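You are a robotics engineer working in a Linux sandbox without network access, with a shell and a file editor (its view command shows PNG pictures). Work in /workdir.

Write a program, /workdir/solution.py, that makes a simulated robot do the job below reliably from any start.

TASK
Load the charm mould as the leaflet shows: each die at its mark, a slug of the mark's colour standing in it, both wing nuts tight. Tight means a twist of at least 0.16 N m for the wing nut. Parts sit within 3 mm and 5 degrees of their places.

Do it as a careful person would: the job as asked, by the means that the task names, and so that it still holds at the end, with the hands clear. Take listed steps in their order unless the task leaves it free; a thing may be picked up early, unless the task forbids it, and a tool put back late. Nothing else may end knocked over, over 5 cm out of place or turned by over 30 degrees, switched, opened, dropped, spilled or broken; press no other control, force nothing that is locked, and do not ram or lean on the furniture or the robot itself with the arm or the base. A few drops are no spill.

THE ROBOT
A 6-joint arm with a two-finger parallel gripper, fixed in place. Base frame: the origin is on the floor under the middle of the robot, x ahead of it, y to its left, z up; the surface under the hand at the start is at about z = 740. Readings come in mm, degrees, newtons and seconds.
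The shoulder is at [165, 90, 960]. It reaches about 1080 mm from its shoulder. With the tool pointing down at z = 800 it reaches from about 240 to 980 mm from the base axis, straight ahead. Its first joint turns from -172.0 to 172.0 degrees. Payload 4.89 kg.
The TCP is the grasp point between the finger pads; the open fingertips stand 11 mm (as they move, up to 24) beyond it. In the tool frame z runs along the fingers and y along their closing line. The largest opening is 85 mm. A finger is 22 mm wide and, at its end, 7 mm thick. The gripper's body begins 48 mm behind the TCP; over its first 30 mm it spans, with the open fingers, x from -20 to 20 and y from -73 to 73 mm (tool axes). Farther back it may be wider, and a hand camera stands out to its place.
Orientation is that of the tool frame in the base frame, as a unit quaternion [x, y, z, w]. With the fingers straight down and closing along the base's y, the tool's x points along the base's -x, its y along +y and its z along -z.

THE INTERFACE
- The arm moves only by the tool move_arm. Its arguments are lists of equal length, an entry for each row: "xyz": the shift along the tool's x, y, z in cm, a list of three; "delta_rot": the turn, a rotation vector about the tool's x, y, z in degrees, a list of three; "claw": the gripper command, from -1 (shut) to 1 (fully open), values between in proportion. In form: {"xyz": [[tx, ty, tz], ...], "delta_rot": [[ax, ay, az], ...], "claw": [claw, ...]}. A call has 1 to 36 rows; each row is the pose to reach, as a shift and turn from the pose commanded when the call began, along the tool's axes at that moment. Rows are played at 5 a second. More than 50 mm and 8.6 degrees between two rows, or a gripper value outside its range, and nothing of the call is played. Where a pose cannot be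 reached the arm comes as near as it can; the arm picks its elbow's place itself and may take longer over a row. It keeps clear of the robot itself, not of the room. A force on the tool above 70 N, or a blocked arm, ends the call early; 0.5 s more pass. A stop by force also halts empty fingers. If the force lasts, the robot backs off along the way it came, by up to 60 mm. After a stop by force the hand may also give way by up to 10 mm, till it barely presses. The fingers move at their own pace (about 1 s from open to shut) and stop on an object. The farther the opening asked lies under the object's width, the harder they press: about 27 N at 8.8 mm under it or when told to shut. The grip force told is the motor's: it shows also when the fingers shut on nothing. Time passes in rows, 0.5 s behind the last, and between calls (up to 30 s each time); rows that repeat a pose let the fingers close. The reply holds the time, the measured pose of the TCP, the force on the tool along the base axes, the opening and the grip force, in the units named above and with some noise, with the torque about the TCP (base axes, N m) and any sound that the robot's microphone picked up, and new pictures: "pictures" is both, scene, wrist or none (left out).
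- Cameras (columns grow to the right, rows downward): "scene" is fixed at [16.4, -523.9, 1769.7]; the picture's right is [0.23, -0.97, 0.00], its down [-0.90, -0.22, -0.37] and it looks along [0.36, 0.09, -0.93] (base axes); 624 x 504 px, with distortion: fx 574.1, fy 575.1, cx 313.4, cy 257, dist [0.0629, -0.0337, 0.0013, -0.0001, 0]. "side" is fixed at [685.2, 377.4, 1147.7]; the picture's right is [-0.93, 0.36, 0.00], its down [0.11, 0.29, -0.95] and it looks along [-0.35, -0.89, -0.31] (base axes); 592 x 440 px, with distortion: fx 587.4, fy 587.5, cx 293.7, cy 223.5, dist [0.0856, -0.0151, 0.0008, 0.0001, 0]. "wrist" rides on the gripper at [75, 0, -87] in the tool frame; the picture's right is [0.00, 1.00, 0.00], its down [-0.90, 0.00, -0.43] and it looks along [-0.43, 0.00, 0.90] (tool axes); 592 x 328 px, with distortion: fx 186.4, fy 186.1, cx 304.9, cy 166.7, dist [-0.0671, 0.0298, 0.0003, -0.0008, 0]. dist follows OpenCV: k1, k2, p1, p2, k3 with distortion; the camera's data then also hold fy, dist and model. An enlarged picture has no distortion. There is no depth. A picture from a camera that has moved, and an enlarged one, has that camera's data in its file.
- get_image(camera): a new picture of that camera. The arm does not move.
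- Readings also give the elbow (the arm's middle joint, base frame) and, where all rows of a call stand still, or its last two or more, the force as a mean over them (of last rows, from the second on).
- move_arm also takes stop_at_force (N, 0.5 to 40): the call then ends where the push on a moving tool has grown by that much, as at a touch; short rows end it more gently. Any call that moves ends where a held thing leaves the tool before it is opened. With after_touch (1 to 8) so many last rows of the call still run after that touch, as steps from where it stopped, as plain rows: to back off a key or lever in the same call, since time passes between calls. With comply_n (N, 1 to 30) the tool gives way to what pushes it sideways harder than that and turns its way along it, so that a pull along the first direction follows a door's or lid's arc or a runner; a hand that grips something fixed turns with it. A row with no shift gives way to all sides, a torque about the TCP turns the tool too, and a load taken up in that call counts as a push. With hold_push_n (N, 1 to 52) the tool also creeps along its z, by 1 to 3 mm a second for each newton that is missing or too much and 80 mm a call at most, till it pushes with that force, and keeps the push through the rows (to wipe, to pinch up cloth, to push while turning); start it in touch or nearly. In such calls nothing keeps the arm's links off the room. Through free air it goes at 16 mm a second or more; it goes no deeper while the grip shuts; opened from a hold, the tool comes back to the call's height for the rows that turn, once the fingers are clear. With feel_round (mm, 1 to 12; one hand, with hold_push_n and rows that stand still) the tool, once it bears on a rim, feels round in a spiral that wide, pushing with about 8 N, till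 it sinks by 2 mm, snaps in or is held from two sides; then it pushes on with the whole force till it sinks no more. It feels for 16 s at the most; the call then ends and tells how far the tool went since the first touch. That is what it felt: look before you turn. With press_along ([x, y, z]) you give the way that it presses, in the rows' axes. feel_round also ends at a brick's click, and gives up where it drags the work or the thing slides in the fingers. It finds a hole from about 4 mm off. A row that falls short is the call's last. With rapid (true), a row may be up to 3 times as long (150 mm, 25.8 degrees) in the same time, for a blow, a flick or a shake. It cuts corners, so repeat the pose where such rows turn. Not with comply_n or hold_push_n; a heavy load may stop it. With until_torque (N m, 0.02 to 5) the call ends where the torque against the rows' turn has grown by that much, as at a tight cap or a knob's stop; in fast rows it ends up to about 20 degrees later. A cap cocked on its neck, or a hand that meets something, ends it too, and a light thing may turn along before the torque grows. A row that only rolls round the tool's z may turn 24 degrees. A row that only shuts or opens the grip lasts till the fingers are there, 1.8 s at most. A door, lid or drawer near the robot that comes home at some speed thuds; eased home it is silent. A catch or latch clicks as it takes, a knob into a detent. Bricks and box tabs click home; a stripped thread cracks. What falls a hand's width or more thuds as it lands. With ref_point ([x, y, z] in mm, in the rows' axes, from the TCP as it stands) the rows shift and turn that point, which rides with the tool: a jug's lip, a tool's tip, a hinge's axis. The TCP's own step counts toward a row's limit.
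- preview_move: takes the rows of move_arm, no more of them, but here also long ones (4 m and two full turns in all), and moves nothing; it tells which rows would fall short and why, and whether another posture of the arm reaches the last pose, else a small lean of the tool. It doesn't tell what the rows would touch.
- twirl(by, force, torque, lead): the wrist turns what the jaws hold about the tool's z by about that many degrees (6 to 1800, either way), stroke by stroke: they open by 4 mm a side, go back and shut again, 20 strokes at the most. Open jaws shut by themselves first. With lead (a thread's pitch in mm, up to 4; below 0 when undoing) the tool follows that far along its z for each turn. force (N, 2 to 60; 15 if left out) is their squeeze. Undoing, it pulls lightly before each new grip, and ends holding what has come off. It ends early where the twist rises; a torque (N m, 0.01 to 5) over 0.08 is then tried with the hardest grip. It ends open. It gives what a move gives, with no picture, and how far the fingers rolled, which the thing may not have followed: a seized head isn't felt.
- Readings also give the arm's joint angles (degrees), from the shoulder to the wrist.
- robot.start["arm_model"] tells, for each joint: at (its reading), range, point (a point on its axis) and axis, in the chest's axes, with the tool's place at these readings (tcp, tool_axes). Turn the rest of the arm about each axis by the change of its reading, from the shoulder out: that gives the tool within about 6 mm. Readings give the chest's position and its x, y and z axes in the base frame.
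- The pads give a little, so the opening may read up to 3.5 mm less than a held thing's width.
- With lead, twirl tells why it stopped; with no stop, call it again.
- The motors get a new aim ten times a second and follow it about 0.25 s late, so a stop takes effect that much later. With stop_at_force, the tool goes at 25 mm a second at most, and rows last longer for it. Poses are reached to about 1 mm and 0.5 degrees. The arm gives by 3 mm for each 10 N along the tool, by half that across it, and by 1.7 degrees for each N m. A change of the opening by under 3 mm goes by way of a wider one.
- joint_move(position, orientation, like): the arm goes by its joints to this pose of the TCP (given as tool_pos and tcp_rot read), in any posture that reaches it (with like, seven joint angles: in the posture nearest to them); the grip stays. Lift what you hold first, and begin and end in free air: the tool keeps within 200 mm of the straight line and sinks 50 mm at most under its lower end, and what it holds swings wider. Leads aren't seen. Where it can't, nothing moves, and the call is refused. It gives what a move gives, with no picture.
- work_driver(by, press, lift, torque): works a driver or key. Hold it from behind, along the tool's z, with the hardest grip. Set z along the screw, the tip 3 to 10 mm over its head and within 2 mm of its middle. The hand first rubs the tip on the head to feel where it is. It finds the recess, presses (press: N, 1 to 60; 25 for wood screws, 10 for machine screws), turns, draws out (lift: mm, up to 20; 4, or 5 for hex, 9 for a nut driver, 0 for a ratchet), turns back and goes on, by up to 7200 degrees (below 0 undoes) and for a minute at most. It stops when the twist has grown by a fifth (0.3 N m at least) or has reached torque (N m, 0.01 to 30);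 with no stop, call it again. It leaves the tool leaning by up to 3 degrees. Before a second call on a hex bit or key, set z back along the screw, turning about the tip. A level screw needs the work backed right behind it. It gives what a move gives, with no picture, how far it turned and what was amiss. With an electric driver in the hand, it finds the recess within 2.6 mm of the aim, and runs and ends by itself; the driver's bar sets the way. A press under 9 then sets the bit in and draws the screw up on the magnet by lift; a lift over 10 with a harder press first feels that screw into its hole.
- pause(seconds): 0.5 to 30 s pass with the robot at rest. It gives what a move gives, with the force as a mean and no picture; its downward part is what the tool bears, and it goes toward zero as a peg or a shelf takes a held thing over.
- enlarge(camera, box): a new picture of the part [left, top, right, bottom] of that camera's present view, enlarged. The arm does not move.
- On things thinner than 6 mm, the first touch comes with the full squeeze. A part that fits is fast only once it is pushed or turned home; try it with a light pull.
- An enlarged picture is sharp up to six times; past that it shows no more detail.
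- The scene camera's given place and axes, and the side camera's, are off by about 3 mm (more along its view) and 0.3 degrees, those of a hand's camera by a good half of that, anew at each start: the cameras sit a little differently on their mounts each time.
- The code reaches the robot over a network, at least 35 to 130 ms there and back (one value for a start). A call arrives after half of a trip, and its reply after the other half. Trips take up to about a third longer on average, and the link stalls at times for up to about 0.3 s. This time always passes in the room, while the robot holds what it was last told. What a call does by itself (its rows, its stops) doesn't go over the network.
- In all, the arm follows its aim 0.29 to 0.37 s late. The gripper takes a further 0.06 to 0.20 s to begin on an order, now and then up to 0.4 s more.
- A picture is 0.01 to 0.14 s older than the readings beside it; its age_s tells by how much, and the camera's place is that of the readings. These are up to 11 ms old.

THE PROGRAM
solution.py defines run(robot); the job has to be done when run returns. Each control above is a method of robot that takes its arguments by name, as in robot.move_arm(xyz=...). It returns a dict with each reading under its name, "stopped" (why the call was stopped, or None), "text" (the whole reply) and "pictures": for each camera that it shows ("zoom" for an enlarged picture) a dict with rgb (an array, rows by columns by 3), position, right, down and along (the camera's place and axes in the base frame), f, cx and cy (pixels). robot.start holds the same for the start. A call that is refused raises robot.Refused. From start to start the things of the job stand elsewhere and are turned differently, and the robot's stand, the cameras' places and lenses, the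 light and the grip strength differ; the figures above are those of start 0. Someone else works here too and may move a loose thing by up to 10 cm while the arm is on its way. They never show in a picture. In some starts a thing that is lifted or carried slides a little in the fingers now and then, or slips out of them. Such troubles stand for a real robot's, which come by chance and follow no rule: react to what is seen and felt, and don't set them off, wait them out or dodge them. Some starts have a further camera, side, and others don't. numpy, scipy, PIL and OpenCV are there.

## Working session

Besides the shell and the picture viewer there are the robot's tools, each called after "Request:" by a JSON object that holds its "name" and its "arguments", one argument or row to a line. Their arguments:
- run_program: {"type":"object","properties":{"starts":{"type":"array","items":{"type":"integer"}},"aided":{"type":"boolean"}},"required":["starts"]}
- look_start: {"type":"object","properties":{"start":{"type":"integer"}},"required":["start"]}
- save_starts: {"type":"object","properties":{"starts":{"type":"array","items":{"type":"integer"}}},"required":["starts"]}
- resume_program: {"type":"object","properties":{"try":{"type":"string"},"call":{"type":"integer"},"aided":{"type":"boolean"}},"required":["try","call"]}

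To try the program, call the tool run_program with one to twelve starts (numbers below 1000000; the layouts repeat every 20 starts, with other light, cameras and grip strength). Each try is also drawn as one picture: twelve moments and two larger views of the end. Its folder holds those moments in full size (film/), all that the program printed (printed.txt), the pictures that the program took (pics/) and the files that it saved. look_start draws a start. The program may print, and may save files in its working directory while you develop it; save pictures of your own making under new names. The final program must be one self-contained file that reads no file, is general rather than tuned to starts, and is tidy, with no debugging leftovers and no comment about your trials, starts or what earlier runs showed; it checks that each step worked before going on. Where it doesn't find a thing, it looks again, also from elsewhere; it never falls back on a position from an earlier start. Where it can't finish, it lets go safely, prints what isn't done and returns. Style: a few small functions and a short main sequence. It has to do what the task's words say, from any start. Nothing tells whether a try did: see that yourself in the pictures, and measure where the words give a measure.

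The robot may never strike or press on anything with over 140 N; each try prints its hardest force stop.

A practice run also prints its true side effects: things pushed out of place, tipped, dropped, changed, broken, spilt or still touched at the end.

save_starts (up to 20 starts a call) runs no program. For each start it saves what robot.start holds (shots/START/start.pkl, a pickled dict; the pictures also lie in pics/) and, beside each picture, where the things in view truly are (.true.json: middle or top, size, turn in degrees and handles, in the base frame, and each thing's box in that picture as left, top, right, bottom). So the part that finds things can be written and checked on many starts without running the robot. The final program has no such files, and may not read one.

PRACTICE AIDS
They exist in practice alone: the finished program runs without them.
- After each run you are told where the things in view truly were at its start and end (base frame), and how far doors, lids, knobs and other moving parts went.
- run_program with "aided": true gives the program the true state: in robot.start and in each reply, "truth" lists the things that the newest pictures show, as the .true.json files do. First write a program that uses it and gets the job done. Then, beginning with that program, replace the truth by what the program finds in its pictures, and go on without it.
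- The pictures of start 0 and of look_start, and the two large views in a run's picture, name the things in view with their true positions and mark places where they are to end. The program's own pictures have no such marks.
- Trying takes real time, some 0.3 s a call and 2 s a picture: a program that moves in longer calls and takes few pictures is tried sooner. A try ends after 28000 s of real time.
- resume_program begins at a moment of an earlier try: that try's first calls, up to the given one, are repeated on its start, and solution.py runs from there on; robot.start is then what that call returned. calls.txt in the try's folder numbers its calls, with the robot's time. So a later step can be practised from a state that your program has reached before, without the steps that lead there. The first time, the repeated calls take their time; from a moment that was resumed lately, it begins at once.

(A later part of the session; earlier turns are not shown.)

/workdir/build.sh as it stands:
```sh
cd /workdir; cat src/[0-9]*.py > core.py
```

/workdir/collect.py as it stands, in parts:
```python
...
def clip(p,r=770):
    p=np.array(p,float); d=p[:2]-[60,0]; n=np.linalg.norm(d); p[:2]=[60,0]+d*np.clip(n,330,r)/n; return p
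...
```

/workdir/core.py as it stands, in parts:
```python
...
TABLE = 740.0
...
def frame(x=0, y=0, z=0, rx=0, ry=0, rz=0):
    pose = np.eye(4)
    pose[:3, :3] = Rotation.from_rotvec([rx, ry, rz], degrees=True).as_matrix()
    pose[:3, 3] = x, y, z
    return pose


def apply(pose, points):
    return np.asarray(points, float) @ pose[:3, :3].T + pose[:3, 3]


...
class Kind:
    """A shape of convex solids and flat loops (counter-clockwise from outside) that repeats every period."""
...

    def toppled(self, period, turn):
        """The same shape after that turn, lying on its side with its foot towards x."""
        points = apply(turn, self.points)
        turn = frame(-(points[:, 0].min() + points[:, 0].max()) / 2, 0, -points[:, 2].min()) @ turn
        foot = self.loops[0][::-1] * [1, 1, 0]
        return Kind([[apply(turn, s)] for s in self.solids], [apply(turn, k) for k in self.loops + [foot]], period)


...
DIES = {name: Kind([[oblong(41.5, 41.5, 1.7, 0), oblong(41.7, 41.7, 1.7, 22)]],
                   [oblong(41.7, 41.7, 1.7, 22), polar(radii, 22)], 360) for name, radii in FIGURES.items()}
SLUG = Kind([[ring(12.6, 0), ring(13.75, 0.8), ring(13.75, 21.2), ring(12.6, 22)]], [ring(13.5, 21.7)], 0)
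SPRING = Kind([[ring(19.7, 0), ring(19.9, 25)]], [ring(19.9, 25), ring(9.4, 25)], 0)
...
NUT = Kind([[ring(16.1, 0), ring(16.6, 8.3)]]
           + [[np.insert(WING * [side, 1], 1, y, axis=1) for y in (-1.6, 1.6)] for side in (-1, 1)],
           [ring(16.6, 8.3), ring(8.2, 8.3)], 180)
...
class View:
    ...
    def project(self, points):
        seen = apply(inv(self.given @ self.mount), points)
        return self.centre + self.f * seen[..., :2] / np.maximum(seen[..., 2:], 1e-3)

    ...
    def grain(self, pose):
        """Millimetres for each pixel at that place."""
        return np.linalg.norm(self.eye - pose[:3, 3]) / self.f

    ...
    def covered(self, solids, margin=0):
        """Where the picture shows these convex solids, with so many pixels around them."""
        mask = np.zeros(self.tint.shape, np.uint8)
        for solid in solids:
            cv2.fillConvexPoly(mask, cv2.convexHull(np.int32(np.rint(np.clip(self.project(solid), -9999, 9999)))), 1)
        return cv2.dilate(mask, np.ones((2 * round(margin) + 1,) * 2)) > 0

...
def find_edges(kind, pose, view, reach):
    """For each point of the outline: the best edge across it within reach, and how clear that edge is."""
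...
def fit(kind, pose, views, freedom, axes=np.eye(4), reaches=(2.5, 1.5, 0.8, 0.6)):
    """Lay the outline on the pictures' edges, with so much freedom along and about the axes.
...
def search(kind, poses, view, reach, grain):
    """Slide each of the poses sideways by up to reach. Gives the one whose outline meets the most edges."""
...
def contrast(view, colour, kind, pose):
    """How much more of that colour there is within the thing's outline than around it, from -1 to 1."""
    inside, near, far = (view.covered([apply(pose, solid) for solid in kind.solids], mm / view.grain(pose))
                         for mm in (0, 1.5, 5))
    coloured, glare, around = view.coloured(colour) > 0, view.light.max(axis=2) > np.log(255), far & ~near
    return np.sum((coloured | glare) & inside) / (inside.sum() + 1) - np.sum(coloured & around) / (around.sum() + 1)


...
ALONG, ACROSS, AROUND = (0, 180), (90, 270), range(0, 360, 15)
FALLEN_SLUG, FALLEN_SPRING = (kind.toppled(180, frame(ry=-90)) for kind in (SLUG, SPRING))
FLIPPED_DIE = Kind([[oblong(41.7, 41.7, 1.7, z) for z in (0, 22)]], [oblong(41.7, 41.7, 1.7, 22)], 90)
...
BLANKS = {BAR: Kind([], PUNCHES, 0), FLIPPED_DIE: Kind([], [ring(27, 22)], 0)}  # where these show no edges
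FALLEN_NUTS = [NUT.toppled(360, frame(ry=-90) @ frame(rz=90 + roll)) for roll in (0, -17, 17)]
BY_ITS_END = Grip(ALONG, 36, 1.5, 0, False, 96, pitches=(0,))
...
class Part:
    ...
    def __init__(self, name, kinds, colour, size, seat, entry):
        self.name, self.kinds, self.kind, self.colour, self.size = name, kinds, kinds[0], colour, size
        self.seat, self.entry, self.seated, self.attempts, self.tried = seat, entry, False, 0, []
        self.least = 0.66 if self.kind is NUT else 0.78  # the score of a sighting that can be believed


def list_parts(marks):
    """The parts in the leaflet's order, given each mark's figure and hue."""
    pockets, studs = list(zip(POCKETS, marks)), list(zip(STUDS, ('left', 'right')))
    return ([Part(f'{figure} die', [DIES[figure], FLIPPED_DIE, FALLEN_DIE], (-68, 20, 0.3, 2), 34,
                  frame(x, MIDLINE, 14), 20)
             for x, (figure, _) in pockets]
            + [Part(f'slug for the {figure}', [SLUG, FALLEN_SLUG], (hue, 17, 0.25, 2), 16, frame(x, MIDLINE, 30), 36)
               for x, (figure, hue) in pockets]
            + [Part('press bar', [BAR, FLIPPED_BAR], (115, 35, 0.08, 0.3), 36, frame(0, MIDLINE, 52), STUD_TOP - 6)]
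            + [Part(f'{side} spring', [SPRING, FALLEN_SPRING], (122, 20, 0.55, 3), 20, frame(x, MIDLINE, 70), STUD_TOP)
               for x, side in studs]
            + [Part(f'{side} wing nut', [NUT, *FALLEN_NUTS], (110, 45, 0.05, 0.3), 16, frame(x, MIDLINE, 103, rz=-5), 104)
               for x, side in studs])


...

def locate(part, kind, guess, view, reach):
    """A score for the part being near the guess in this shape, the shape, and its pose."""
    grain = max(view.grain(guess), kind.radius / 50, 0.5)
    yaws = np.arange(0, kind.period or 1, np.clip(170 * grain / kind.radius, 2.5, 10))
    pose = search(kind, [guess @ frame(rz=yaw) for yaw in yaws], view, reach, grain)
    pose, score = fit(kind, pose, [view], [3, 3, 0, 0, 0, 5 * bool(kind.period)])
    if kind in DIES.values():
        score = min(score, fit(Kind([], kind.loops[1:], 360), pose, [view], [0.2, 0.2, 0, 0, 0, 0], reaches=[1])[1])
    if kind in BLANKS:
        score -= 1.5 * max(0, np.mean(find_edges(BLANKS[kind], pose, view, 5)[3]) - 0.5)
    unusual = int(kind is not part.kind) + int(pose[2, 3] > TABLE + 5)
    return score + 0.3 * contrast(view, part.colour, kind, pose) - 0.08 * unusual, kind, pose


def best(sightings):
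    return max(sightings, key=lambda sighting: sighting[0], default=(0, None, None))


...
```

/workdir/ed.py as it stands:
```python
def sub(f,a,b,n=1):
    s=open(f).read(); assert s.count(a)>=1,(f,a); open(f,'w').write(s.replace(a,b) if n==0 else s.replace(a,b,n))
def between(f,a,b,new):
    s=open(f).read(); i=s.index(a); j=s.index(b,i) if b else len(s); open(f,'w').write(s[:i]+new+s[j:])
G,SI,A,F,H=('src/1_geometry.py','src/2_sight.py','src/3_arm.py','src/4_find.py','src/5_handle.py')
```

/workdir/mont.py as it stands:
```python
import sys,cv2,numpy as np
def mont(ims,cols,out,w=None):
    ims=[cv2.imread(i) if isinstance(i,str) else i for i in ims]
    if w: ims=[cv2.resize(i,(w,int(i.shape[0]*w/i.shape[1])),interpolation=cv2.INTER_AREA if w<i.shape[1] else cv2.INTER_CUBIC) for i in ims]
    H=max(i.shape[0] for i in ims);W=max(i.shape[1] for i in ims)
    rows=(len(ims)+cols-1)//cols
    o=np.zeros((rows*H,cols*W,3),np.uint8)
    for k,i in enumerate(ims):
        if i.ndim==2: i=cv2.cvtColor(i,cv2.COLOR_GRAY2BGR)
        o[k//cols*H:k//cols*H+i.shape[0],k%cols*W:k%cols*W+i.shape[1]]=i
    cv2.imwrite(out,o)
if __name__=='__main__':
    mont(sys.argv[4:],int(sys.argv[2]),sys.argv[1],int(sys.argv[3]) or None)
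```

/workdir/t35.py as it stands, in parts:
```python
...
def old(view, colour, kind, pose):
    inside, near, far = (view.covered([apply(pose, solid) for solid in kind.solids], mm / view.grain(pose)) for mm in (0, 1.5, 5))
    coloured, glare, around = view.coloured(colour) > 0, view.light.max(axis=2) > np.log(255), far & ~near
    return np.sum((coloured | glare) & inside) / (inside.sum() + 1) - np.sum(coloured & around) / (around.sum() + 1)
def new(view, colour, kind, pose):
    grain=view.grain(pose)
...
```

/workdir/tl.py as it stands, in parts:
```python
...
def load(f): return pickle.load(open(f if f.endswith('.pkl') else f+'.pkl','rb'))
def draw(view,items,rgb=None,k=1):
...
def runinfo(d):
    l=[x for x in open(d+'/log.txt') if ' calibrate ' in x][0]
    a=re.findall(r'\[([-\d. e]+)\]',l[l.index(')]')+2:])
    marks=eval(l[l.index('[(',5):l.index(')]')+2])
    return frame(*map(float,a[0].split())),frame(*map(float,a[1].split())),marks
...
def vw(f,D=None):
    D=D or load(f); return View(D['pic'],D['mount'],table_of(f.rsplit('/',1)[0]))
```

```bash
cd /workdir && cat /tmp/bash_jobs.1000/c2ca2f13c6a4/stdout /tmp/bash_jobs.1000/c2ca2f13c6a4/stderr | cut -c1-160; cat t31.py; python3 t31.py | cut -c1-170 | tail -60
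```

```text
2
('nut', 'false') 348 [0.21 0.37 0.51 0.58 0.71] [0.18 0.37 0.51 0.58 0.73]
('nut', 'lying') 66 [0.55 0.6  0.7  0.78 0.91] [0.55 0.61 0.71 0.79 0.95]
('nut', 'up') 95 [0.64 0.82 0.95 1.03 1.07] [0.65 0.82 0.96 1.03 1.08]
('spring', 'false') 80 [0.36 0.46 0.51 0.61 0.65] [0.35 0.44 0.53 0.61 0.66]
('spring', 'lying') 50 [0.44 0.61 0.75 0.91 1.1 ] [0.51 0.74 0.86 1.08 1.21]
('spring', 'up') 109 [0.72 0.85 1.07 1.17 1.19] [0.74 0.89 1.12 1.21 1.23]
spring lying 0.6 0.69 runs/018_start83/k1019_close_right_spring.pkl
spring lying 0.56 0.65 runs/018_start83/k1022_close_right_spring.pkl
spring lying 0.64 0.69 runs/018_start83/k1026_close_right_spring.pkl
spring lying 0.44 0.51 runs/018_start83/k1045_close_right_spring.pkl
nut lying 0.6 0.6 runs/018_start83/k1111_close_right_wing_nut.pkl
nut lying 0.6 0.6 runs/018_start83/k1112_close_right_wing_nut.pkl
nut lying 0.67 0.67 runs/018_start83/k1115_close_right_wing_nut.pkl
nut lying 0.62 0.62 runs/018_start83/k1120_close_right_wing_nut.pkl
nut lying 0.61 0.62 runs/018_start83/k1121_close_right_wing_nut.pkl
nut lying 0.65 0.65 runs/018_start83/k1163_close_right_wing_nut.pkl
nut lying 0.66 0.66 runs/018_start83/k1166_close_right_wing_nut.pkl
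nut lying 0.61 0.62 runs/018_start83/k1171_close_right_wing_nut.pkl
nut lying 0.61 0.62 runs/018_start83/k1172_close_right_wing_nut.pkl
nut false 0.7 0.73 runs/018_start83/k1173_close_right_wing_nut.pkl
nut lying 0.64 0.64 runs/018_start83/k1187_close_right_wing_nut.pkl
nut lying 0.64 0.65 runs/018_start83/k1192_close_right_wing_nut.pkl
nut lying 0.59 0.6 runs/018_start83/k1193_close_right_wing_nut.pkl
nut lying 0.58 0.58 runs/018_start83/k1224_close_right_wing_nut.pkl
nut lying 0.65 0.65 runs/018_start83/k1227_close_right_wing_nut.pkl
nut lying 0.61 0.62 runs/018_start83/k1232_close_right_wing_nut.pkl
nut lying 0.65 0.66 runs/018_start83/k1233_close_right_wing_nut.pkl
nut lying 0.64 0.65 runs/018_start83/k1270_close_right_wing_nut.pkl
nut lying 0.59 0.6 runs/018_start83/k1275_close_right_wing_nut.pkl
nut lying 0.64 0.64 runs/018_start83/k1313_close_right_wing_nut.pkl
nut lying 0.61 0.61 runs/018_start83/k1318_close_right_wing_nut.pkl
nut false 0.66 0.67 runs/018_start83/k1330_close_right_wing_nut.pkl
nut lying 0.66 0.66 runs/018_start83/k1358_close_right_wing_nut.pkl
nut lying 0.62 0.63 runs/018_start83/k1363_close_right_wing_nut.pkl
nut lying 0.62 0.63 runs/018_start83/k1365_close_right_wing_nut.pkl
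nut lying 0.66 0.66 runs/018_start83/k1402_close_right_wing_nut.pkl
nut lying 0.65 0.66 runs/018_start83/k1407_close_right_wing_nut.pkl
nut lying 0.66 0.66 runs/018_start83/k1408_close_right_wing_nut.pkl
nut false 0.68 0.69 runs/018_start83/k1419_close_right_wing_nut.pkl
nut lying 0.57 0.58 runs/018_start83/k1440_close_right_wing_nut.pkl
nut lying 0.66 0.67 runs/018_start86/k0822_close_right_wing_nut.pkl
nut lying 0.67 0.68 runs/018_start86/k0823_close_right_wing_nut.pkl
nut false 0.71 0.73 runs/018_start86/k0840_close_right_wing_nut.pkl
nut lying 0.55 0.55 runs/018_start86/k0869_close_right_wing_nut.pkl
nut lying 0.69 0.7 runs/018_start86/k0873_close_right_wing_nut.pkl
nut false 0.7 0.71 runs/018_start86/k0879_close_right_wing_nut.pkl
nut lying 0.68 0.69 runs/018_start86/k0899_close_right_wing_nut.pkl
nut lying 0.69 0.7 runs/018_start86/k0915_close_right_wing_nut.pkl
nut false 0.71 0.73 runs/018_start86/k0920_close_right_wing_nut.pkl
spring false 0.65 0.66 runs/019_start102/k0314_close_right_spring.pkl
spring false 0.65 0.66 runs/019_start102/k0315_close_right_spring.pkl
spring false 0.64 0.66 runs/019_start109/k0242_close_right_spring.pkl
spring lying 0.57 0.64 runs/025_start309/k0695_close_right_spring.pkl
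nut up 0.64 0.65 runs/025_start313/k0901_close_right_wing_nut.pkl

real	24m6.018s
user	46m35.869s
sys	0m10.657s
"real slips: when and where, and how the part was next found"
from tl import *
for d in sorted(glob.glob('runs/01[6-9]_*')+glob.glob('runs/02[3-9]_*')+glob.glob('runs/03*')):
    try: L=open(d+'/log.txt').read().splitlines(); M=runinfo(d)[0]
    except Exception: continue
    t0=0; k=''
    for i,l in enumerate(L):
        if 'choose_grip' in l: k=l.split()[2]; at=re.search(r'at \[(.*?)\]',l)
        if '] take None' in l: t0=float(re.search(r' t([\d.]+) ',L[i-1])[1])
        if 'left the tool' in l:
            p=eval(re.search(r't[\d.]+ (\[.*?\])',l)[1]); t=float(re.search(r' t([\d.]+) ',l)[1])
            nx=next((x for x in L[i:] if re.match(r'\[\d+\] find ',x)),''); nc=next((x for x in L[i:] if 'choose_grip' in x),'')
            g=lambda s:re.sub(' +',' ',(re.search(r'at \[(.*?)\]',s) or ['',''])[1]).replace('.','')
            print(d[5:],k,f'{t-t0:.1f}s',apply(inv(M),p).round().astype(int),'from',g(at[0]) if at else '','->',nc.split()[2] if nc else '',g(nc))
017_start68 BAR 2.3s [ 30 148  52] from  25 148 -0 -> BAR  25 150 -0
017_start74 DIE 3.4s [-265 -157  186] from -264 -160 -1 ->  
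018_start82 FALLEN_DIE 6.3s [  1 -58 250] from  25 -115 0 -> FALLEN_DIE  6 -73 0
018_start82 DIE 3.7s [-136 -163  186] from -139 -161 0 -> DIE  -66 -169 0
018_start82 SPRING 2.4s [ 51  -2 153] from 51 1 70 -> SPRING 257 183 0
018_start82 SPRING 6.6s [  57 -163  185] from 51 -1 70 -> SPRING  206 -179 0
018_start86 FALLEN_DIE 3.9s [  60 -115  186] from  61 -115 -0 -> FLIPPED_DIE  118 -115 -0
018_start86 FALLEN_DIE 3.9s [  38 -115  184] from  26 -115 -0 -> DIE  -56 -197 -0
018_start86 DIE 3.5s [ -70 -116  184] from  -68 -114 -0 -> DIE  -89 -124 -0
018_start86 SLUG 3.9s [244 -26 183] from 263 -19 -0 -> FALLEN_SLUG 254 -23 -0
018_start86 FALLEN_SLUG 19.8s [ -77 -115   63] from 254 -23 -0 -> SLUG -106 -117 -0
019_start100 NUT 12.0s [ 200 -114  145] from 297 222 -0 -> NUT  223 -115 -0
019_start103 DIE 3.5s [-185  -90  185] from -184 -89 -0 -> DIE -197 -54 -0
019_start74 DIE 3.4s [-239   62  183] from -241 62 -1 -> DIE -238 63 -1
019_start74 DIE 6.6s [-207  -82  184] from -238 63 -1 -> FLIPPED_DIE -142 -280 -1
019_start74 FALLEN_DIE 10.4s [-100 -164  147] from -209 -166 -1 -> DIE  -53 -163 -1
019_start74 DIE 2.3s [ -53 -162   52] from  -53 -163 -1 -> DIE  -54 -162 -1
019_start79 DIE 3.7s [-124   94  184] from -126 95 1 -> FLIPPED_DIE -180 76 1
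019_start79 DIE 2.4s [-105 -145   59] from -106 -144 1 -> DIE -104 -141 1
023_start3 BAR 3.2s [ 98 154 150] from  -1 152 0 ->  
025_start302 FALLEN_SPRING 4.5s [-46 150 184] from -50 162 0 -> FALLEN_SPRING -85 154 0
025_start309 DIE 3.9s [-217  -13  186] from -216 -14 0 -> FALLEN_DIE -243 -19 0
025_start309 FALLEN_DIE 4.7s [-258  -22  186] from -243 -19 0 -> FLIPPED_DIE -327 80 0
025_start312 DIE 3.7s [-239 -100  185] from -238 -101 0 -> DIE -207 54 0
025_start312 FLIPPED_DIE 3.9s [ -52 -177  186] from  -57 -200 0 -> DIE  -44 -111 0
025_start312 DIE 2.0s [-155  183   52] from -155 183 0 -> DIE -155 183 0
025_start312 DIE 2.7s [-155  182   54] from -155 183 0 -> DIE -156 182 0
025_start312 SLUG 5.7s [ -6  62 184] from -6 81 0 -> FALLEN_SLUG -99 209 0
025_start312 BAR 3.2s [190  21 185] from 189 14 0 -> BAR 190 14 0
025_start313 FLIPPED_BAR 12.9s [-236 -116  396] from  2 109 -0 -> FLIPPED_BAR -321 -62 -0
025_start313 BAR 3.9s [ -65 -159  185] from  -61 -165 -0 -> BAR  -61 -202 -0
```

```bash
cd /workdir && export OMP_NUM_THREADS=1 OPENBLAS_NUM_THREADS=1; cat > t36.py <<'EOF'
from tl import *
ps=list_parts([('flower',75),('star',-85),('heart',8)]); p=ps[9]; V=[]
names=['018_start83/k1111','018_start83/k1115','018_start83/k1120','018_start83/k1166','018_start83/k1173','018_start83/k1193','018_start83/k1224','018_start83/k1330','018_start83/k1419','018_start83/k1440','018_start86/k0822','018_start86/k0840','018_start86/k0869','018_start86/k0873','018_start86/k0879','018_start86/k0920','025_start313/k0901']
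ims=[]
for n in names:
    f=glob.glob('runs/'+n+'*.pkl')[0]; D=load(f); v=vw(f,D); g=D['guess'] if 'guess' in D else D['pose']; g=frame(*g[:3,3])
    T=[t for t in D['truth'] if 'nut' in t['name'] and np.linalg.norm(t['centre'][:2]-D['pose'][:2,3])<25]
    t0=time.time(); R=[locate(p,k,g,v,12) for k in p.kinds]; s,k,P=best(R); c=contrast(v,p.colour,k,P)
    print(n,[round(float(r[0]),2) for r in R],round(c,2),[(t['centre'],t['tilt']) for t in T],P[:3,3],round(time.time()-t0,1))
    im=draw(v,[(k,P,f'{s:.2f} c{c:.2f}')],k=2); u,w=np.int32(2*v.project(apply(P,[0,0,10]))); h=int(2*30/v.grain(P))
    im=cv2.copyMakeBorder(im,600,600,600,600,0)[w+600-h:w+600+h,u+600-h:u+600+h]; ims.append(cv2.resize(im,(260,260),interpolation=cv2.INTER_AREA))
ims=(ims+[ims[0]*0]*18)[:18]
cv2.imwrite('v/a.png',np.vstack([np.hstack(ims[i:i+6]) for i in range(0,18,6)]))
EOF
python3 t36.py
```

```text
018_start83/k1111 [0.36, 0.47, 0.6, 0.36] 0.88 [([487.0, -61.0, 748.0], 90)] [488.85 -60.29 740.  ] 2.9
018_start83/k1115 [0.42, 0.5, 0.67, 0.44] 0.78 [([487.0, -61.0, 748.0], 90)] [487.15 -59.58 740.  ] 2.2
018_start83/k1120 [0.35, 0.46, 0.62, 0.4] 0.84 [([487.0, -61.0, 748.0], 90)] [488.17 -59.42 740.  ] 2.5
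018_start83/k1166 [0.3, 0.58, 0.66, 0.46] 0.79 [([487.0, -61.0, 748.0], 90)] [487.2  -59.41 740.  ] 2.5
018_start83/k1173 [0.7, 0.23, 0.32, 0.3] 0.66 [([561.0, 145.0, 853.0], 0)] [548.47 150.32 862.4 ] 2.3
018_start83/k1193 [0.3, 0.5, 0.59, 0.39] 0.85 [([487.0, -61.0, 748.0], 90)] [487.88 -58.88 740.  ] 2.9
018_start83/k1224 [0.16, 0.47, 0.58, 0.36] 0.88 [([487.0, -61.0, 748.0], 90)] [488.41 -60.   740.  ] 3.2
018_start83/k1330 [0.66, 0.3, 0.29, 0.29] 0.72 [([561.0, 145.0, 853.0], 0)] [561.85 139.5  862.4 ] 2.5
018_start83/k1419 [0.68, 0.27, 0.26, 0.3] 0.72 [([561.0, 145.0, 853.0], 0)] [561.57 139.42 862.4 ] 2.4
018_start83/k1440 [0.34, 0.42, 0.57, 0.41] 0.73 [([487.0, -61.0, 748.0], 90)] [487.26 -59.12 740.  ] 2.2
018_start86/k0822 [0.36, 0.64, 0.64, 0.66] 0.89 [([430.0, -323.0, 748.0], 90)] [ 429.38 -323.32  740.  ] 2.4
018_start86/k0840 [0.71, 0.34, 0.39, 0.36] 0.65 [([533.0, -400.0, 853.0], 0)] [ 523.32 -399.48  862.4 ] 2.3
018_start86/k0869 [0.22, 0.37, 0.28, 0.55] 0.74 [([430.0, -323.0, 748.0], 90)] [ 429.69 -323.09  740.  ] 2.5
018_start86/k0873 [0.4, 0.41, 0.36, 0.69] 0.64 [([430.0, -323.0, 748.0], 90)] [ 430.17 -323.67  740.  ] 2.5
018_start86/k0879 [0.7, 0.39, 0.41, 0.37] 0.66 [([533.0, -400.0, 853.0], 0)] [ 523.28 -399.59  862.4 ] 2.6
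018_start86/k0920 [0.71, 0.39, 0.41, 0.37] 0.66 [([533.0, -400.0, 853.0], 0)] [ 523.59 -399.28  862.4 ] 2.4
025_start313/k0901 [0.64, 0.15, 0.26, 0.24] 0.53 [([730.0, -143.0, 750.0], 0)] [ 730.94 -145.16  740.  ] 2.1
```

View /workdir/v/a.png

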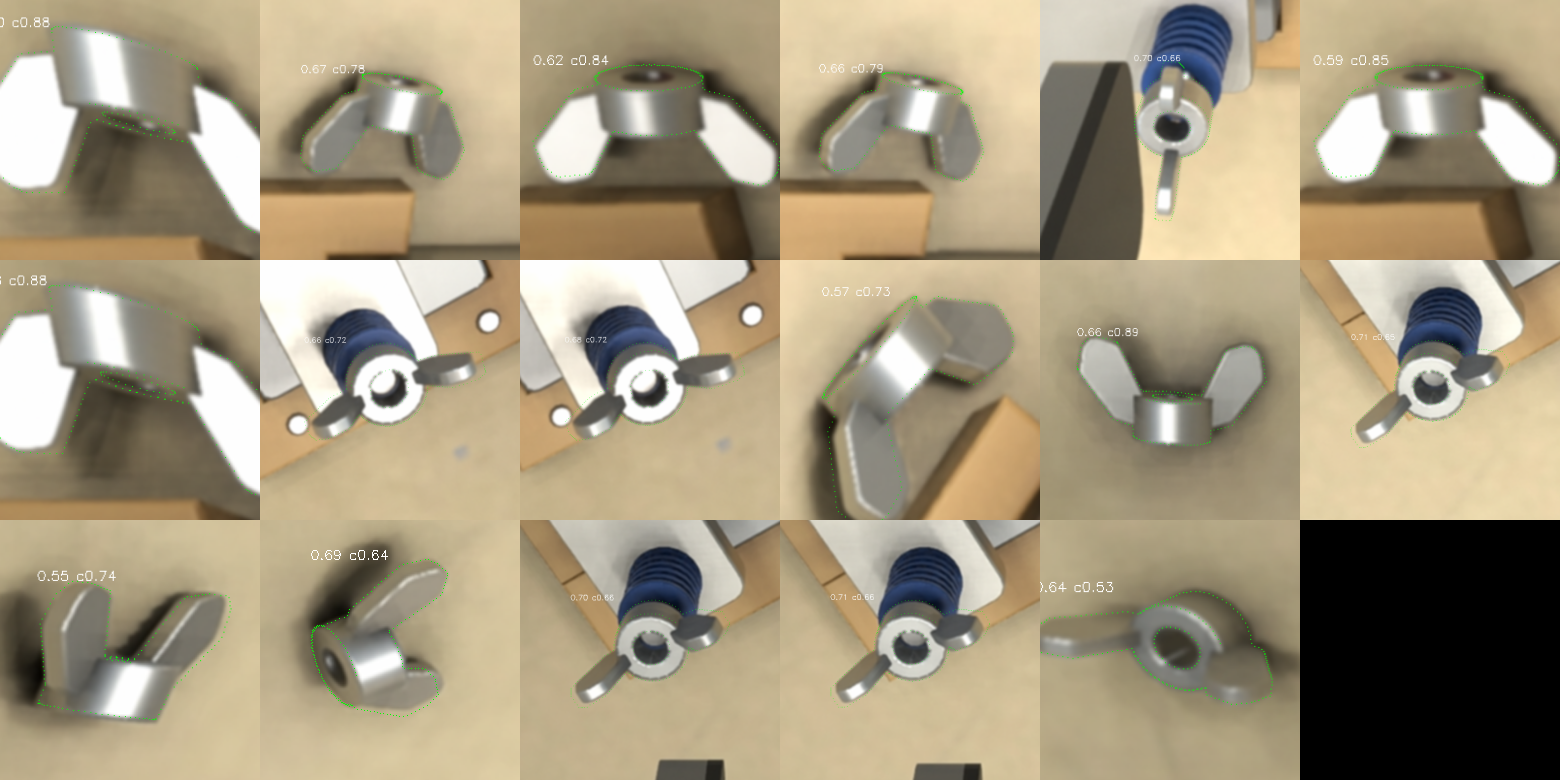

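```bash
cd /workdir && export OMP_NUM_THREADS=1 OPENBLAS_NUM_THREADS=1; cat > t37.py <<'EOF'
"list close looks that have a tilted true part of the right sort in view"
from tl import *
import collections
seen=collections.defaultdict(list)
for f in sorted(glob.glob('runs/025*/k*close*.pkl')+glob.glob('runs/018*/k*close*.pkl')):
    D=load(f)
    if D['pose'] is None: continue
    nm=f.split('close_')[1][:-4].replace('_',' '); nm='slug' if 'slug' in nm else 'spring' if 'spring' in nm else 'nut' if 'nut' in nm else 'bar' if 'bar' in nm else 'die'
    for t in D['truth']:
        if t['name'].split()[-1]==nm and min(abs(t['tilt']-a) for a in (0,90,180))>3 and np.linalg.norm(t['centre'][:2]-D['pose'][:2,3])<30:
            seen[f.split('/')[1],t['name'],tuple(t['centre']),t['tilt']].append(f.split('/')[2].split('_')[0]+f.split('close')[1][:7])
for k,v in seen.items(): print(k,*v)
EOF
python3 t37.py; grep -h "GIVE UP\|EXP" runs/025*/log.txt | cut -c1-200 | grep GIVE
```

```text
('018_start82', 'heart die', (529.0, 5.0, 779.0), 25) k0411_heart_ k0430_heart_ k0450_heart_ k0454_heart_ k0471_heart_ k0504_heart_ k0538_heart_ k0574_heart_ k0606_heart_ k0641_heart_ k0678_heart_ k0710_heart_
('025_start302', 'flower die', (555.0, 95.0, 771.0), 14) k0068_flower k0069_flower k0073_flower k0074_flower k0077_flower k0078_flower k0083_flower k0084_flower k0088_flower k0089_flower k0096_flower k0097_flower k0102_flower k0125_star_d k0156_star_d k0160_star_d
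('025_start302', 'flower die', (555.0, 95.0, 770.0), 14) k0222_heart_
('025_start302', 'heart die', (564.0, 4.0, 777.0), 31) k0259_heart_ k0260_heart_ k0265_heart_ k0270_heart_ k0271_heart_ k0274_heart_ k0275_heart_
('025_start302', 'die spring', (559.0, 146.0, 840.0), 4) k0728_right_
('025_start302', 'die spring', (559.0, 145.0, 815.0), 4) k0728_right_
('025_start306', 'heart die', (431.0, -505.0, 770.0), 12) k0184_heart_ k0185_heart_ k0190_heart_ k0195_heart_ k0196_heart_ k0199_heart_ k0200_heart_ k0205_heart_ k0206_heart_ k0210_heart_
('025_start306', 'plastic slug', (461.0, -468.0, 780.0), 72) k0366_slug_f k0369_slug_f k0375_slug_f k0380_slug_f
[121] GIVE UP the flower die was not found [([-50.0, 1.0, 31.0], 14, -30)]
[293] GIVE UP the heart die was not found [([41.0, 10.0, 37.0], 31, 25)]
[770] GIVE UP the right spring was not found [([-102.0, 6.0, 100.0], 4, 25), ([-101.0, 6.0, 75.0], 4, -21)]
[718] GIVE UP the right spring was not found [([-99.0, 9.0, 82.0], 0, -22), ([-465.0, -91.0, 9.0], 90, 62)]
[226] GIVE UP the heart die was not found [([47.0, 9.0, 30.0], 12, -12)]
[412] GIVE UP the slug for the star was not found [([-56.0, 8.0, 41.0], 0, 73), ([-0.0, 4.0, 40.0], 72, 49)]
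[517] GIVE UP the slug for the flower was not found [([-57.0, 7.0, 41.0], 1, 73), ([-0.0, 6.0, 40.0], 75, 44)]
[741] GIVE UP the right spring was not found [([-87.0, 79.0, 9.0], 90, -175), ([-100.0, 8.0, 82.0], 0, -87)]
[884] GIVE UP the right wing nut was not found [([-100.0, 8.0, 113.0], 0, -95), ([-51.0, 13.0, 80.0], 0, -5)]
[869] GIVE UP the right wing nut was not found [([-100.0, 8.0, 113.0], 0, -95), ([-55.0, -1.0, 80.0], 0, 175)]
[826] GIVE UP the right spring was not found [([-273.0, -273.0, 9.0], 90, 97), ([-100.0, 6.0, 82.0], 0, 148)]
[997] GIVE UP the right wing nut was not found [([99.0, 7.0, 113.0], 0, 175), ([-101.0, 6.0, 113.0], 0, 84)]
```

```bash
cd /workdir && export OMP_NUM_THREADS=1 OPENBLAS_NUM_THREADS=1; cat > t38.py <<'EOF'
from tl import *
import sys
names=['018_start82/k0411','018_start82/k0430','018_start82/k0454','025_start302/k0068','025_start302/k0074','025_start302/k0084','025_start302/k0259','025_start302/k0265','025_start302/k0271','025_start306/k0184','025_start306/k0190','025_start306/k0199','025_start306/k0366','025_start306/k0375',
'018_start83/k1111','018_start83/k1193','018_start83/k1440','018_start86/k0869']
V=[]
for n in names:
    f=glob.glob('runs/'+n+'*close*.pkl')[0]; D=load(f); v=vw(f,D); g=D['guess'] if 'guess' in D else D['pose']; g=frame(*g[:3,3])
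    d=f.rsplit('/',1)[0]; M,_,marks=runinfo(d); p=[p for p in list_parts(marks) if p.name.replace(' ','_') in f][0]
    t=min((t for t in D['truth'] if min(abs(t['tilt']-a) for a in (0,180))>3),key=lambda t:np.linalg.norm(t['centre'][:2]-D['pose'][:2,3]))
    V.append((n,p.name,marks,v,g,t,D['offset']))
pickle.dump(V,open('t38.pk','wb'))
ims=[]
for n,nm,marks,v,g,t,off in V:
    p=[p for p in list_parts(marks) if p.name==nm][0]
    R=[locate(p,k,g,v,12) for k in p.kinds]; s,k,P=best(R)
    print(n,[round(float(r[0]),2) for r in R],g[:3,3],t['centre'],t['tilt'])
    im=draw(v,[(k,P,f'{s:.2f}')],k=1); ims.append(cv2.resize(im,(296,164),interpolation=cv2.INTER_AREA))
cv2.imwrite('v/a.png',np.vstack([np.hstack((ims+[ims[0]*0]*5)[i:i+5]) for i in range(0,20,5)]))
EOF
python3 t38.py
```

```text
018_start82/k0411 [0.37, -0.05, 0.35] [529.72   8.08 760.  ] [529.0, 5.0, 779.0] 25
018_start82/k0430 [0.4, -0.04, 0.33] [529.94   8.26 760.  ] [529.0, 5.0, 779.0] 25
018_start82/k0454 [0.35, -0.33, 0.28] [531.41   3.37 760.  ] [529.0, 5.0, 779.0] 25
025_start302/k0068 [0.73, 0.03, 0.49] [557.48  96.45 760.  ] [555.0, 95.0, 771.0] 14
025_start302/k0074 [0.49, -0.25, 0.45] [556.14  96.13 760.  ] [555.0, 95.0, 771.0] 14
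025_start302/k0084 [0.67, -0.04, 0.29] [556.16  95.29 760.  ] [555.0, 95.0, 771.0] 14
025_start302/k0259 [0.31, -0.3, 0.38] [570.25   2.65 752.  ] [564.0, 4.0, 777.0] 31
025_start302/k0265 [0.25, -0.34, 0.42] [565.38   5.01 760.  ] [564.0, 4.0, 777.0] 31
025_start302/k0271 [0.45, -0.34, 0.29] [566.65   2.41 752.  ] [564.0, 4.0, 777.0] 31
025_start306/k0184 [0.39, -0.18, 0.42] [ 432.62 -503.55  760.  ] [431.0, -505.0, 770.0] 12
025_start306/k0190 [0.33, 0.07, 0.3] [ 436.25 -504.34  752.  ] [431.0, -505.0, 770.0] 12
025_start306/k0199 [0.58, -0.17, 0.35] [ 429.83 -506.99  752.  ] [431.0, -505.0, 770.0] 12
025_start306/k0366 [0.39, 0.38] [ 453.7 -488.2  776. ] [461.0, -468.0, 780.0] 72
025_start306/k0375 [0.09, 0.4] [ 470.64 -458.04  776.  ] [461.0, -468.0, 780.0] 72
018_start83/k1111 [0.36, 0.47, 0.6, 0.36] [487.99 -62.66 740.  ] [487.0, -61.0, 748.0] 90
018_start83/k1193 [0.3, 0.5, 0.59, 0.39] [487.61 -55.92 740.  ] [487.0, -61.0, 748.0] 90
018_start83/k1440 [0.34, 0.42, 0.57, 0.41] [486.82 -61.85 740.  ] [487.0, -61.0, 748.0] 90
018_start86/k0869 [0.22, 0.37, 0.28, 0.55] [ 427.27 -326.26  740.  ] [430.0, -323.0, 748.0] 90
```

View /workdir/v/a.png

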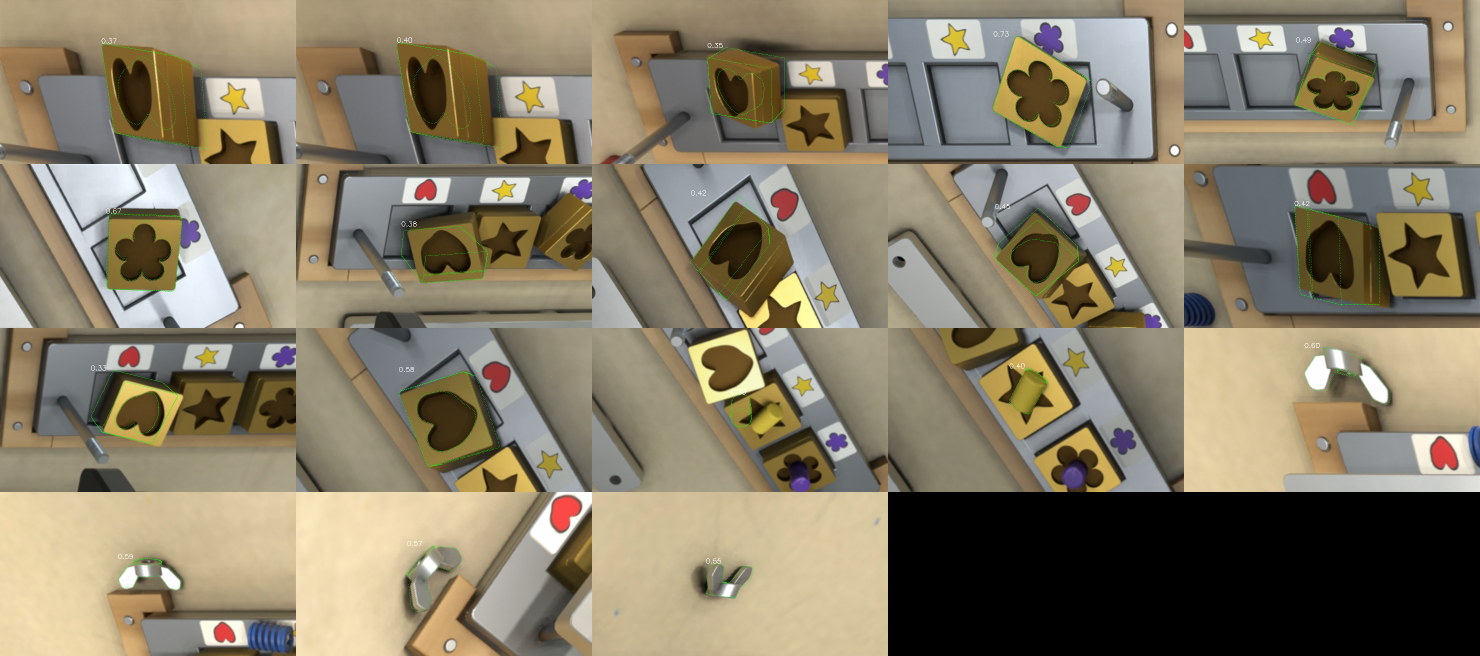

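```bash
cd /workdir && export OMP_NUM_THREADS=1 OPENBLAS_NUM_THREADS=1; python3 - <<'EOF'
from ed import *
sub(SI,"""    inside, near, far = (view.covered([apply(pose, solid) for solid in kind.solids], mm / view.grain(pose))
                         for mm in (0, 1.5, 5))
    coloured, glare, around = view.coloured(colour) > 0, view.light.max(axis=2) > np.log(255), far & ~near
""","""    solids, grain = [apply(pose, solid) for solid in kind.solids], view.grain(pose)
    inside, near, far = (view.covered(solids, mm / grain) for mm in (0, 1.5, 5))
    coloured = cv2.morphologyEx(view.coloured(colour), cv2.MORPH_CLOSE, np.ones((2 * round(1.5 / grain) + 1,) * 2)) > 0
    glare, around = view.light.max(axis=2) > np.log(255), far & ~near
""")
sub(G,'''    def toppled(self, period, turn):
        """The same shape after that turn, lying on its side with its foot towards x."""
        points = apply(turn, self.points)
        turn = frame(-(points[:, 0].min() + points[:, 0].max()) / 2, 0, -points[:, 2].min()) @ turn
''','''    def toppled(self, period, roll=0, sink=0):
        """The same shape lying on its side, with its foot towards x."""
        turn = frame(ry=-90) @ frame(rz=roll)
        points = apply(turn, self.points)
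        turn = frame(-(points[:, 0].min() + points[:, 0].max()) / 2, 0, -points[:, 2].min() - sink) @ turn
''')
sub(F,"FALLEN_SLUG, FALLEN_SPRING = (kind.toppled(180, frame(ry=-90)) for kind in (SLUG, SPRING))","FALLEN_SLUG, FALLEN_SPRING = SLUG.toppled(180), SPRING.toppled(180, sink=1)")
sub(F,"[NUT.toppled(360, frame(ry=-90) @ frame(rz=90 + roll)) for roll in (0, -17, 17)]","[NUT.toppled(360, roll) for roll in (90, 73, 107)]")
sub(F,"(122, 20, 0.55, 3)","(122, 20, 0.4, 3)")
sub(F,"self.least = 0.66 if self.kind is NUT else 0.78  # the score of a sighting that can be believed","self.least = {NUT: 0.66, SPRING: 0.72}.get(self.kind, 0.78)  # the score of a sighting that can be believed")
between(F,"def locate(","def best(",'''def locate(part, kind, guess, view, reach, leaning=False):
    """A score for the part being near the guess in this shape, level or else leaning, the shape, and its pose."""
    grain = max(view.grain(guess), kind.radius / 50, 0.5)
    yaws = np.arange(0, kind.period or 1, np.clip(170 * grain / kind.radius, 2.5, 10))
    pose, twist = search(kind, [guess @ frame(rz=yaw) for yaw in yaws], view, reach, grain), 5 * bool(kind.period)
    for reaches in [(4, 3, 2.5), (2.5, 2, 1.5)] * leaning:
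        pose, _ = fit(kind, pose, [view], [3, 3, 4, 10, 10, twist], reaches=reaches)
    pose, score = fit(kind, pose, [view], [3, 3, 2 * leaning, 5 * leaning, 5 * leaning, twist])
    if kind in DIES.values():
        score = min(score, fit(Kind([], kind.loops[1:], 360), pose, [view], [0.2, 0.2, 0, 0, 0, 0], reaches=[1])[1])
    if kind in BLANKS:
        score -= 1.5 * max(0, np.mean(find_edges(BLANKS[kind], pose, view, 5)[3]) - 0.5)
    unusual = int(kind is not part.kind) + int(pose[2, 3] > TABLE + 5)
    return score + 0.3 * contrast(view, part.colour, kind, pose) - 0.08 * unusual, kind, pose


''')
EOF
sh build.sh; cat > t39.py <<'EOF'
from tl import *
V=pickle.load(open('t38.pk','rb')); ims=[]
def leanings(kind,g):
    return [g]+[g@frame(0,0,kind.height/2+4,*20*np.array([np.cos(a),np.sin(a)]))@frame(z=-kind.height/2) for a in np.radians([0,90,180,270])]
for n,nm,marks,v,g,t,off in V:
    p=[p for p in list_parts(marks) if p.name==nm][0]; t0=time.time()
    R=[[locate(p,k,q,v,12,True) for q in leanings(k,g)] for k in p.kinds]; s,k,P=best(sum(R,[]))
    print(n,*[np.array([r[0] for r in rr]) for rr in R],(apply(P,[0,0,k.height/2])-off-t['centre']).round(1),t['tilt'],round(np.degrees(np.arccos(P[2,2]))),round(time.time()-t0))
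    im=draw(v,[(k,P,f'{s:.2f}')],k=1); ims.append(cv2.resize(im,(296,164),interpolation=cv2.INTER_AREA))
cv2.imwrite('v/a.png',np.vstack([np.hstack((ims+[ims[0]*0]*5)[i:i+5]) for i in range(0,20,5)]))
EOF
python3 t39.py
```

```text
018_start82/k0411 [0.39 0.94 0.3  0.3  0.4 ] [-0.04  0.24  0.31  0.37  0.02] [0.46 0.47 0.3  0.59 0.43] [ 0.2 -0.3 -2. ] 25 25 11
018_start82/k0430 [0.41 0.94 0.29 0.29 0.31] [-0.03  0.25  0.2   0.39 -0.04] [0.47 0.48 0.3  0.57 0.41] [ 0.4 -0.2 -1.4] 25 25 11
018_start82/k0454 [0.41 0.75 0.43 0.23 0.38] [-0.23  0.2  -0.05 -0.24 -0.03] [0.34 0.36 0.31 0.26 0.39] [ 0.5 -0.4 -2.5] 25 24 13
025_start302/k0068 [0.94 0.93 0.96 0.96 0.79] [ 0.18  0.16  0.29  0.35 -0.1 ] [0.54 0.53 0.31 0.37 0.39] [ 0.5 -0.8 -0.9] 14 14 11
025_start302/k0074 [1.11 0.46 1.11 1.11 0.69] [ 0.29 -0.    0.29  0.1  -0.09] [0.5  0.31 0.58 0.42 0.26] [ 0.2 -0.7 -0.2] 14 15 12
025_start302/k0084 [0.72 0.69 1.09 1.09 0.47] [ 0.14  0.27  0.28  0.24 -0.07] [0.56 0.45 0.31 0.43 0.47] [ 0.  -0.7 -0.7] 14 14 11
025_start302/k0259 [0.67 0.67 0.44 0.35 0.53] [-0.08 -0.11 -0.12 -0.13 -0.05] [0.42 0.54 0.45 0.32 0.29] [ 3.2  0.9 -5.9] 31 24 13
025_start302/k0265 [0.23 0.5  0.44 0.22 0.26] [-0.32 -0.04 -0.28 -0.02 -0.29] [0.45 0.41 0.28 0.4  0.36] [ 0.1  0.  -1.2] 31 25 11
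025_start302/k0271 [0.92 0.83 0.82 0.37 0.79] [-0.12  0.1   0.12 -0.12  0.12] [0.34 0.45 0.54 0.36 0.5 ] [ 0.7 -0.2 -2.5] 31 28 12
025_start306/k0184 [0.28 0.45 0.36 0.33 0.84] [-0.04 -0.32 -0.2  -0.14 -0.1 ] [0.46 0.31 0.38 0.37 0.41] [ 1.2  0.3 -0.3] 12 12 12
025_start306/k0190 [0.89 0.89 0.28 0.2  0.89] [ 0.12  0.    0.15 -0.08  0.08] [0.35 0.42 0.35 0.39 0.29] [1.4 0.7 0.1] 12 13 13
025_start306/k0199 [0.67 0.98 0.5  0.59 0.71] [-0.1   0.18  0.09 -0.08 -0.04] [0.37 0.39 0.45 0.4  0.4 ] [ 1.   0.3 -0.2] 12 12 10
025_start306/k0366 [0.38 0.49 0.29 0.52 0.55] [0.46 0.4  0.44 0.48 0.43] [ -7.5 -24.9  11.5] 72 22 2
025_start306/k0375 [0.14 0.36 0.61 0.49 0.48] [0.39 0.49 0.5  0.39 0.37] [-1.3  2.2 11.7] 72 36 2
018_start83/k1111 [0.37 0.17 0.28 0.11 0.26] [0.66 0.41 0.37 0.69 0.37] [0.67 0.6  0.48 0.65 0.34] [0.44 0.31 0.34 0.67 0.29] [ 1.6 -0.   1. ] 90 13 17
018_start83/k1193 [0.35 0.42 0.34 0.43 0.39] [0.68 0.46 0.68 0.68 0.36] [0.68 0.68 0.68 0.67 0.28] [0.54 0.3  0.32 0.6  0.37] [-0.   3.3  2.8] 90 4 17
018_start83/k1440 [0.43 0.3  0.28 0.39 0.32] [0.45 0.4  0.58 0.72 0.48] [0.77 0.56 0.74 0.52 0.26] [0.38 0.44 0.36 0.44 0.52] [-1.2 -0.6  5.2] 90 3 17
018_start86/k0869 [0.26 0.31 0.35 0.27 0.32] [0.44 0.25 0.29 0.3  0.33] [0.31 0.34 0.34 0.45 0.38] [0.81 0.34 0.28 0.34 0.42] [-1.5 -1.8  2.9] 90 2 18
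```

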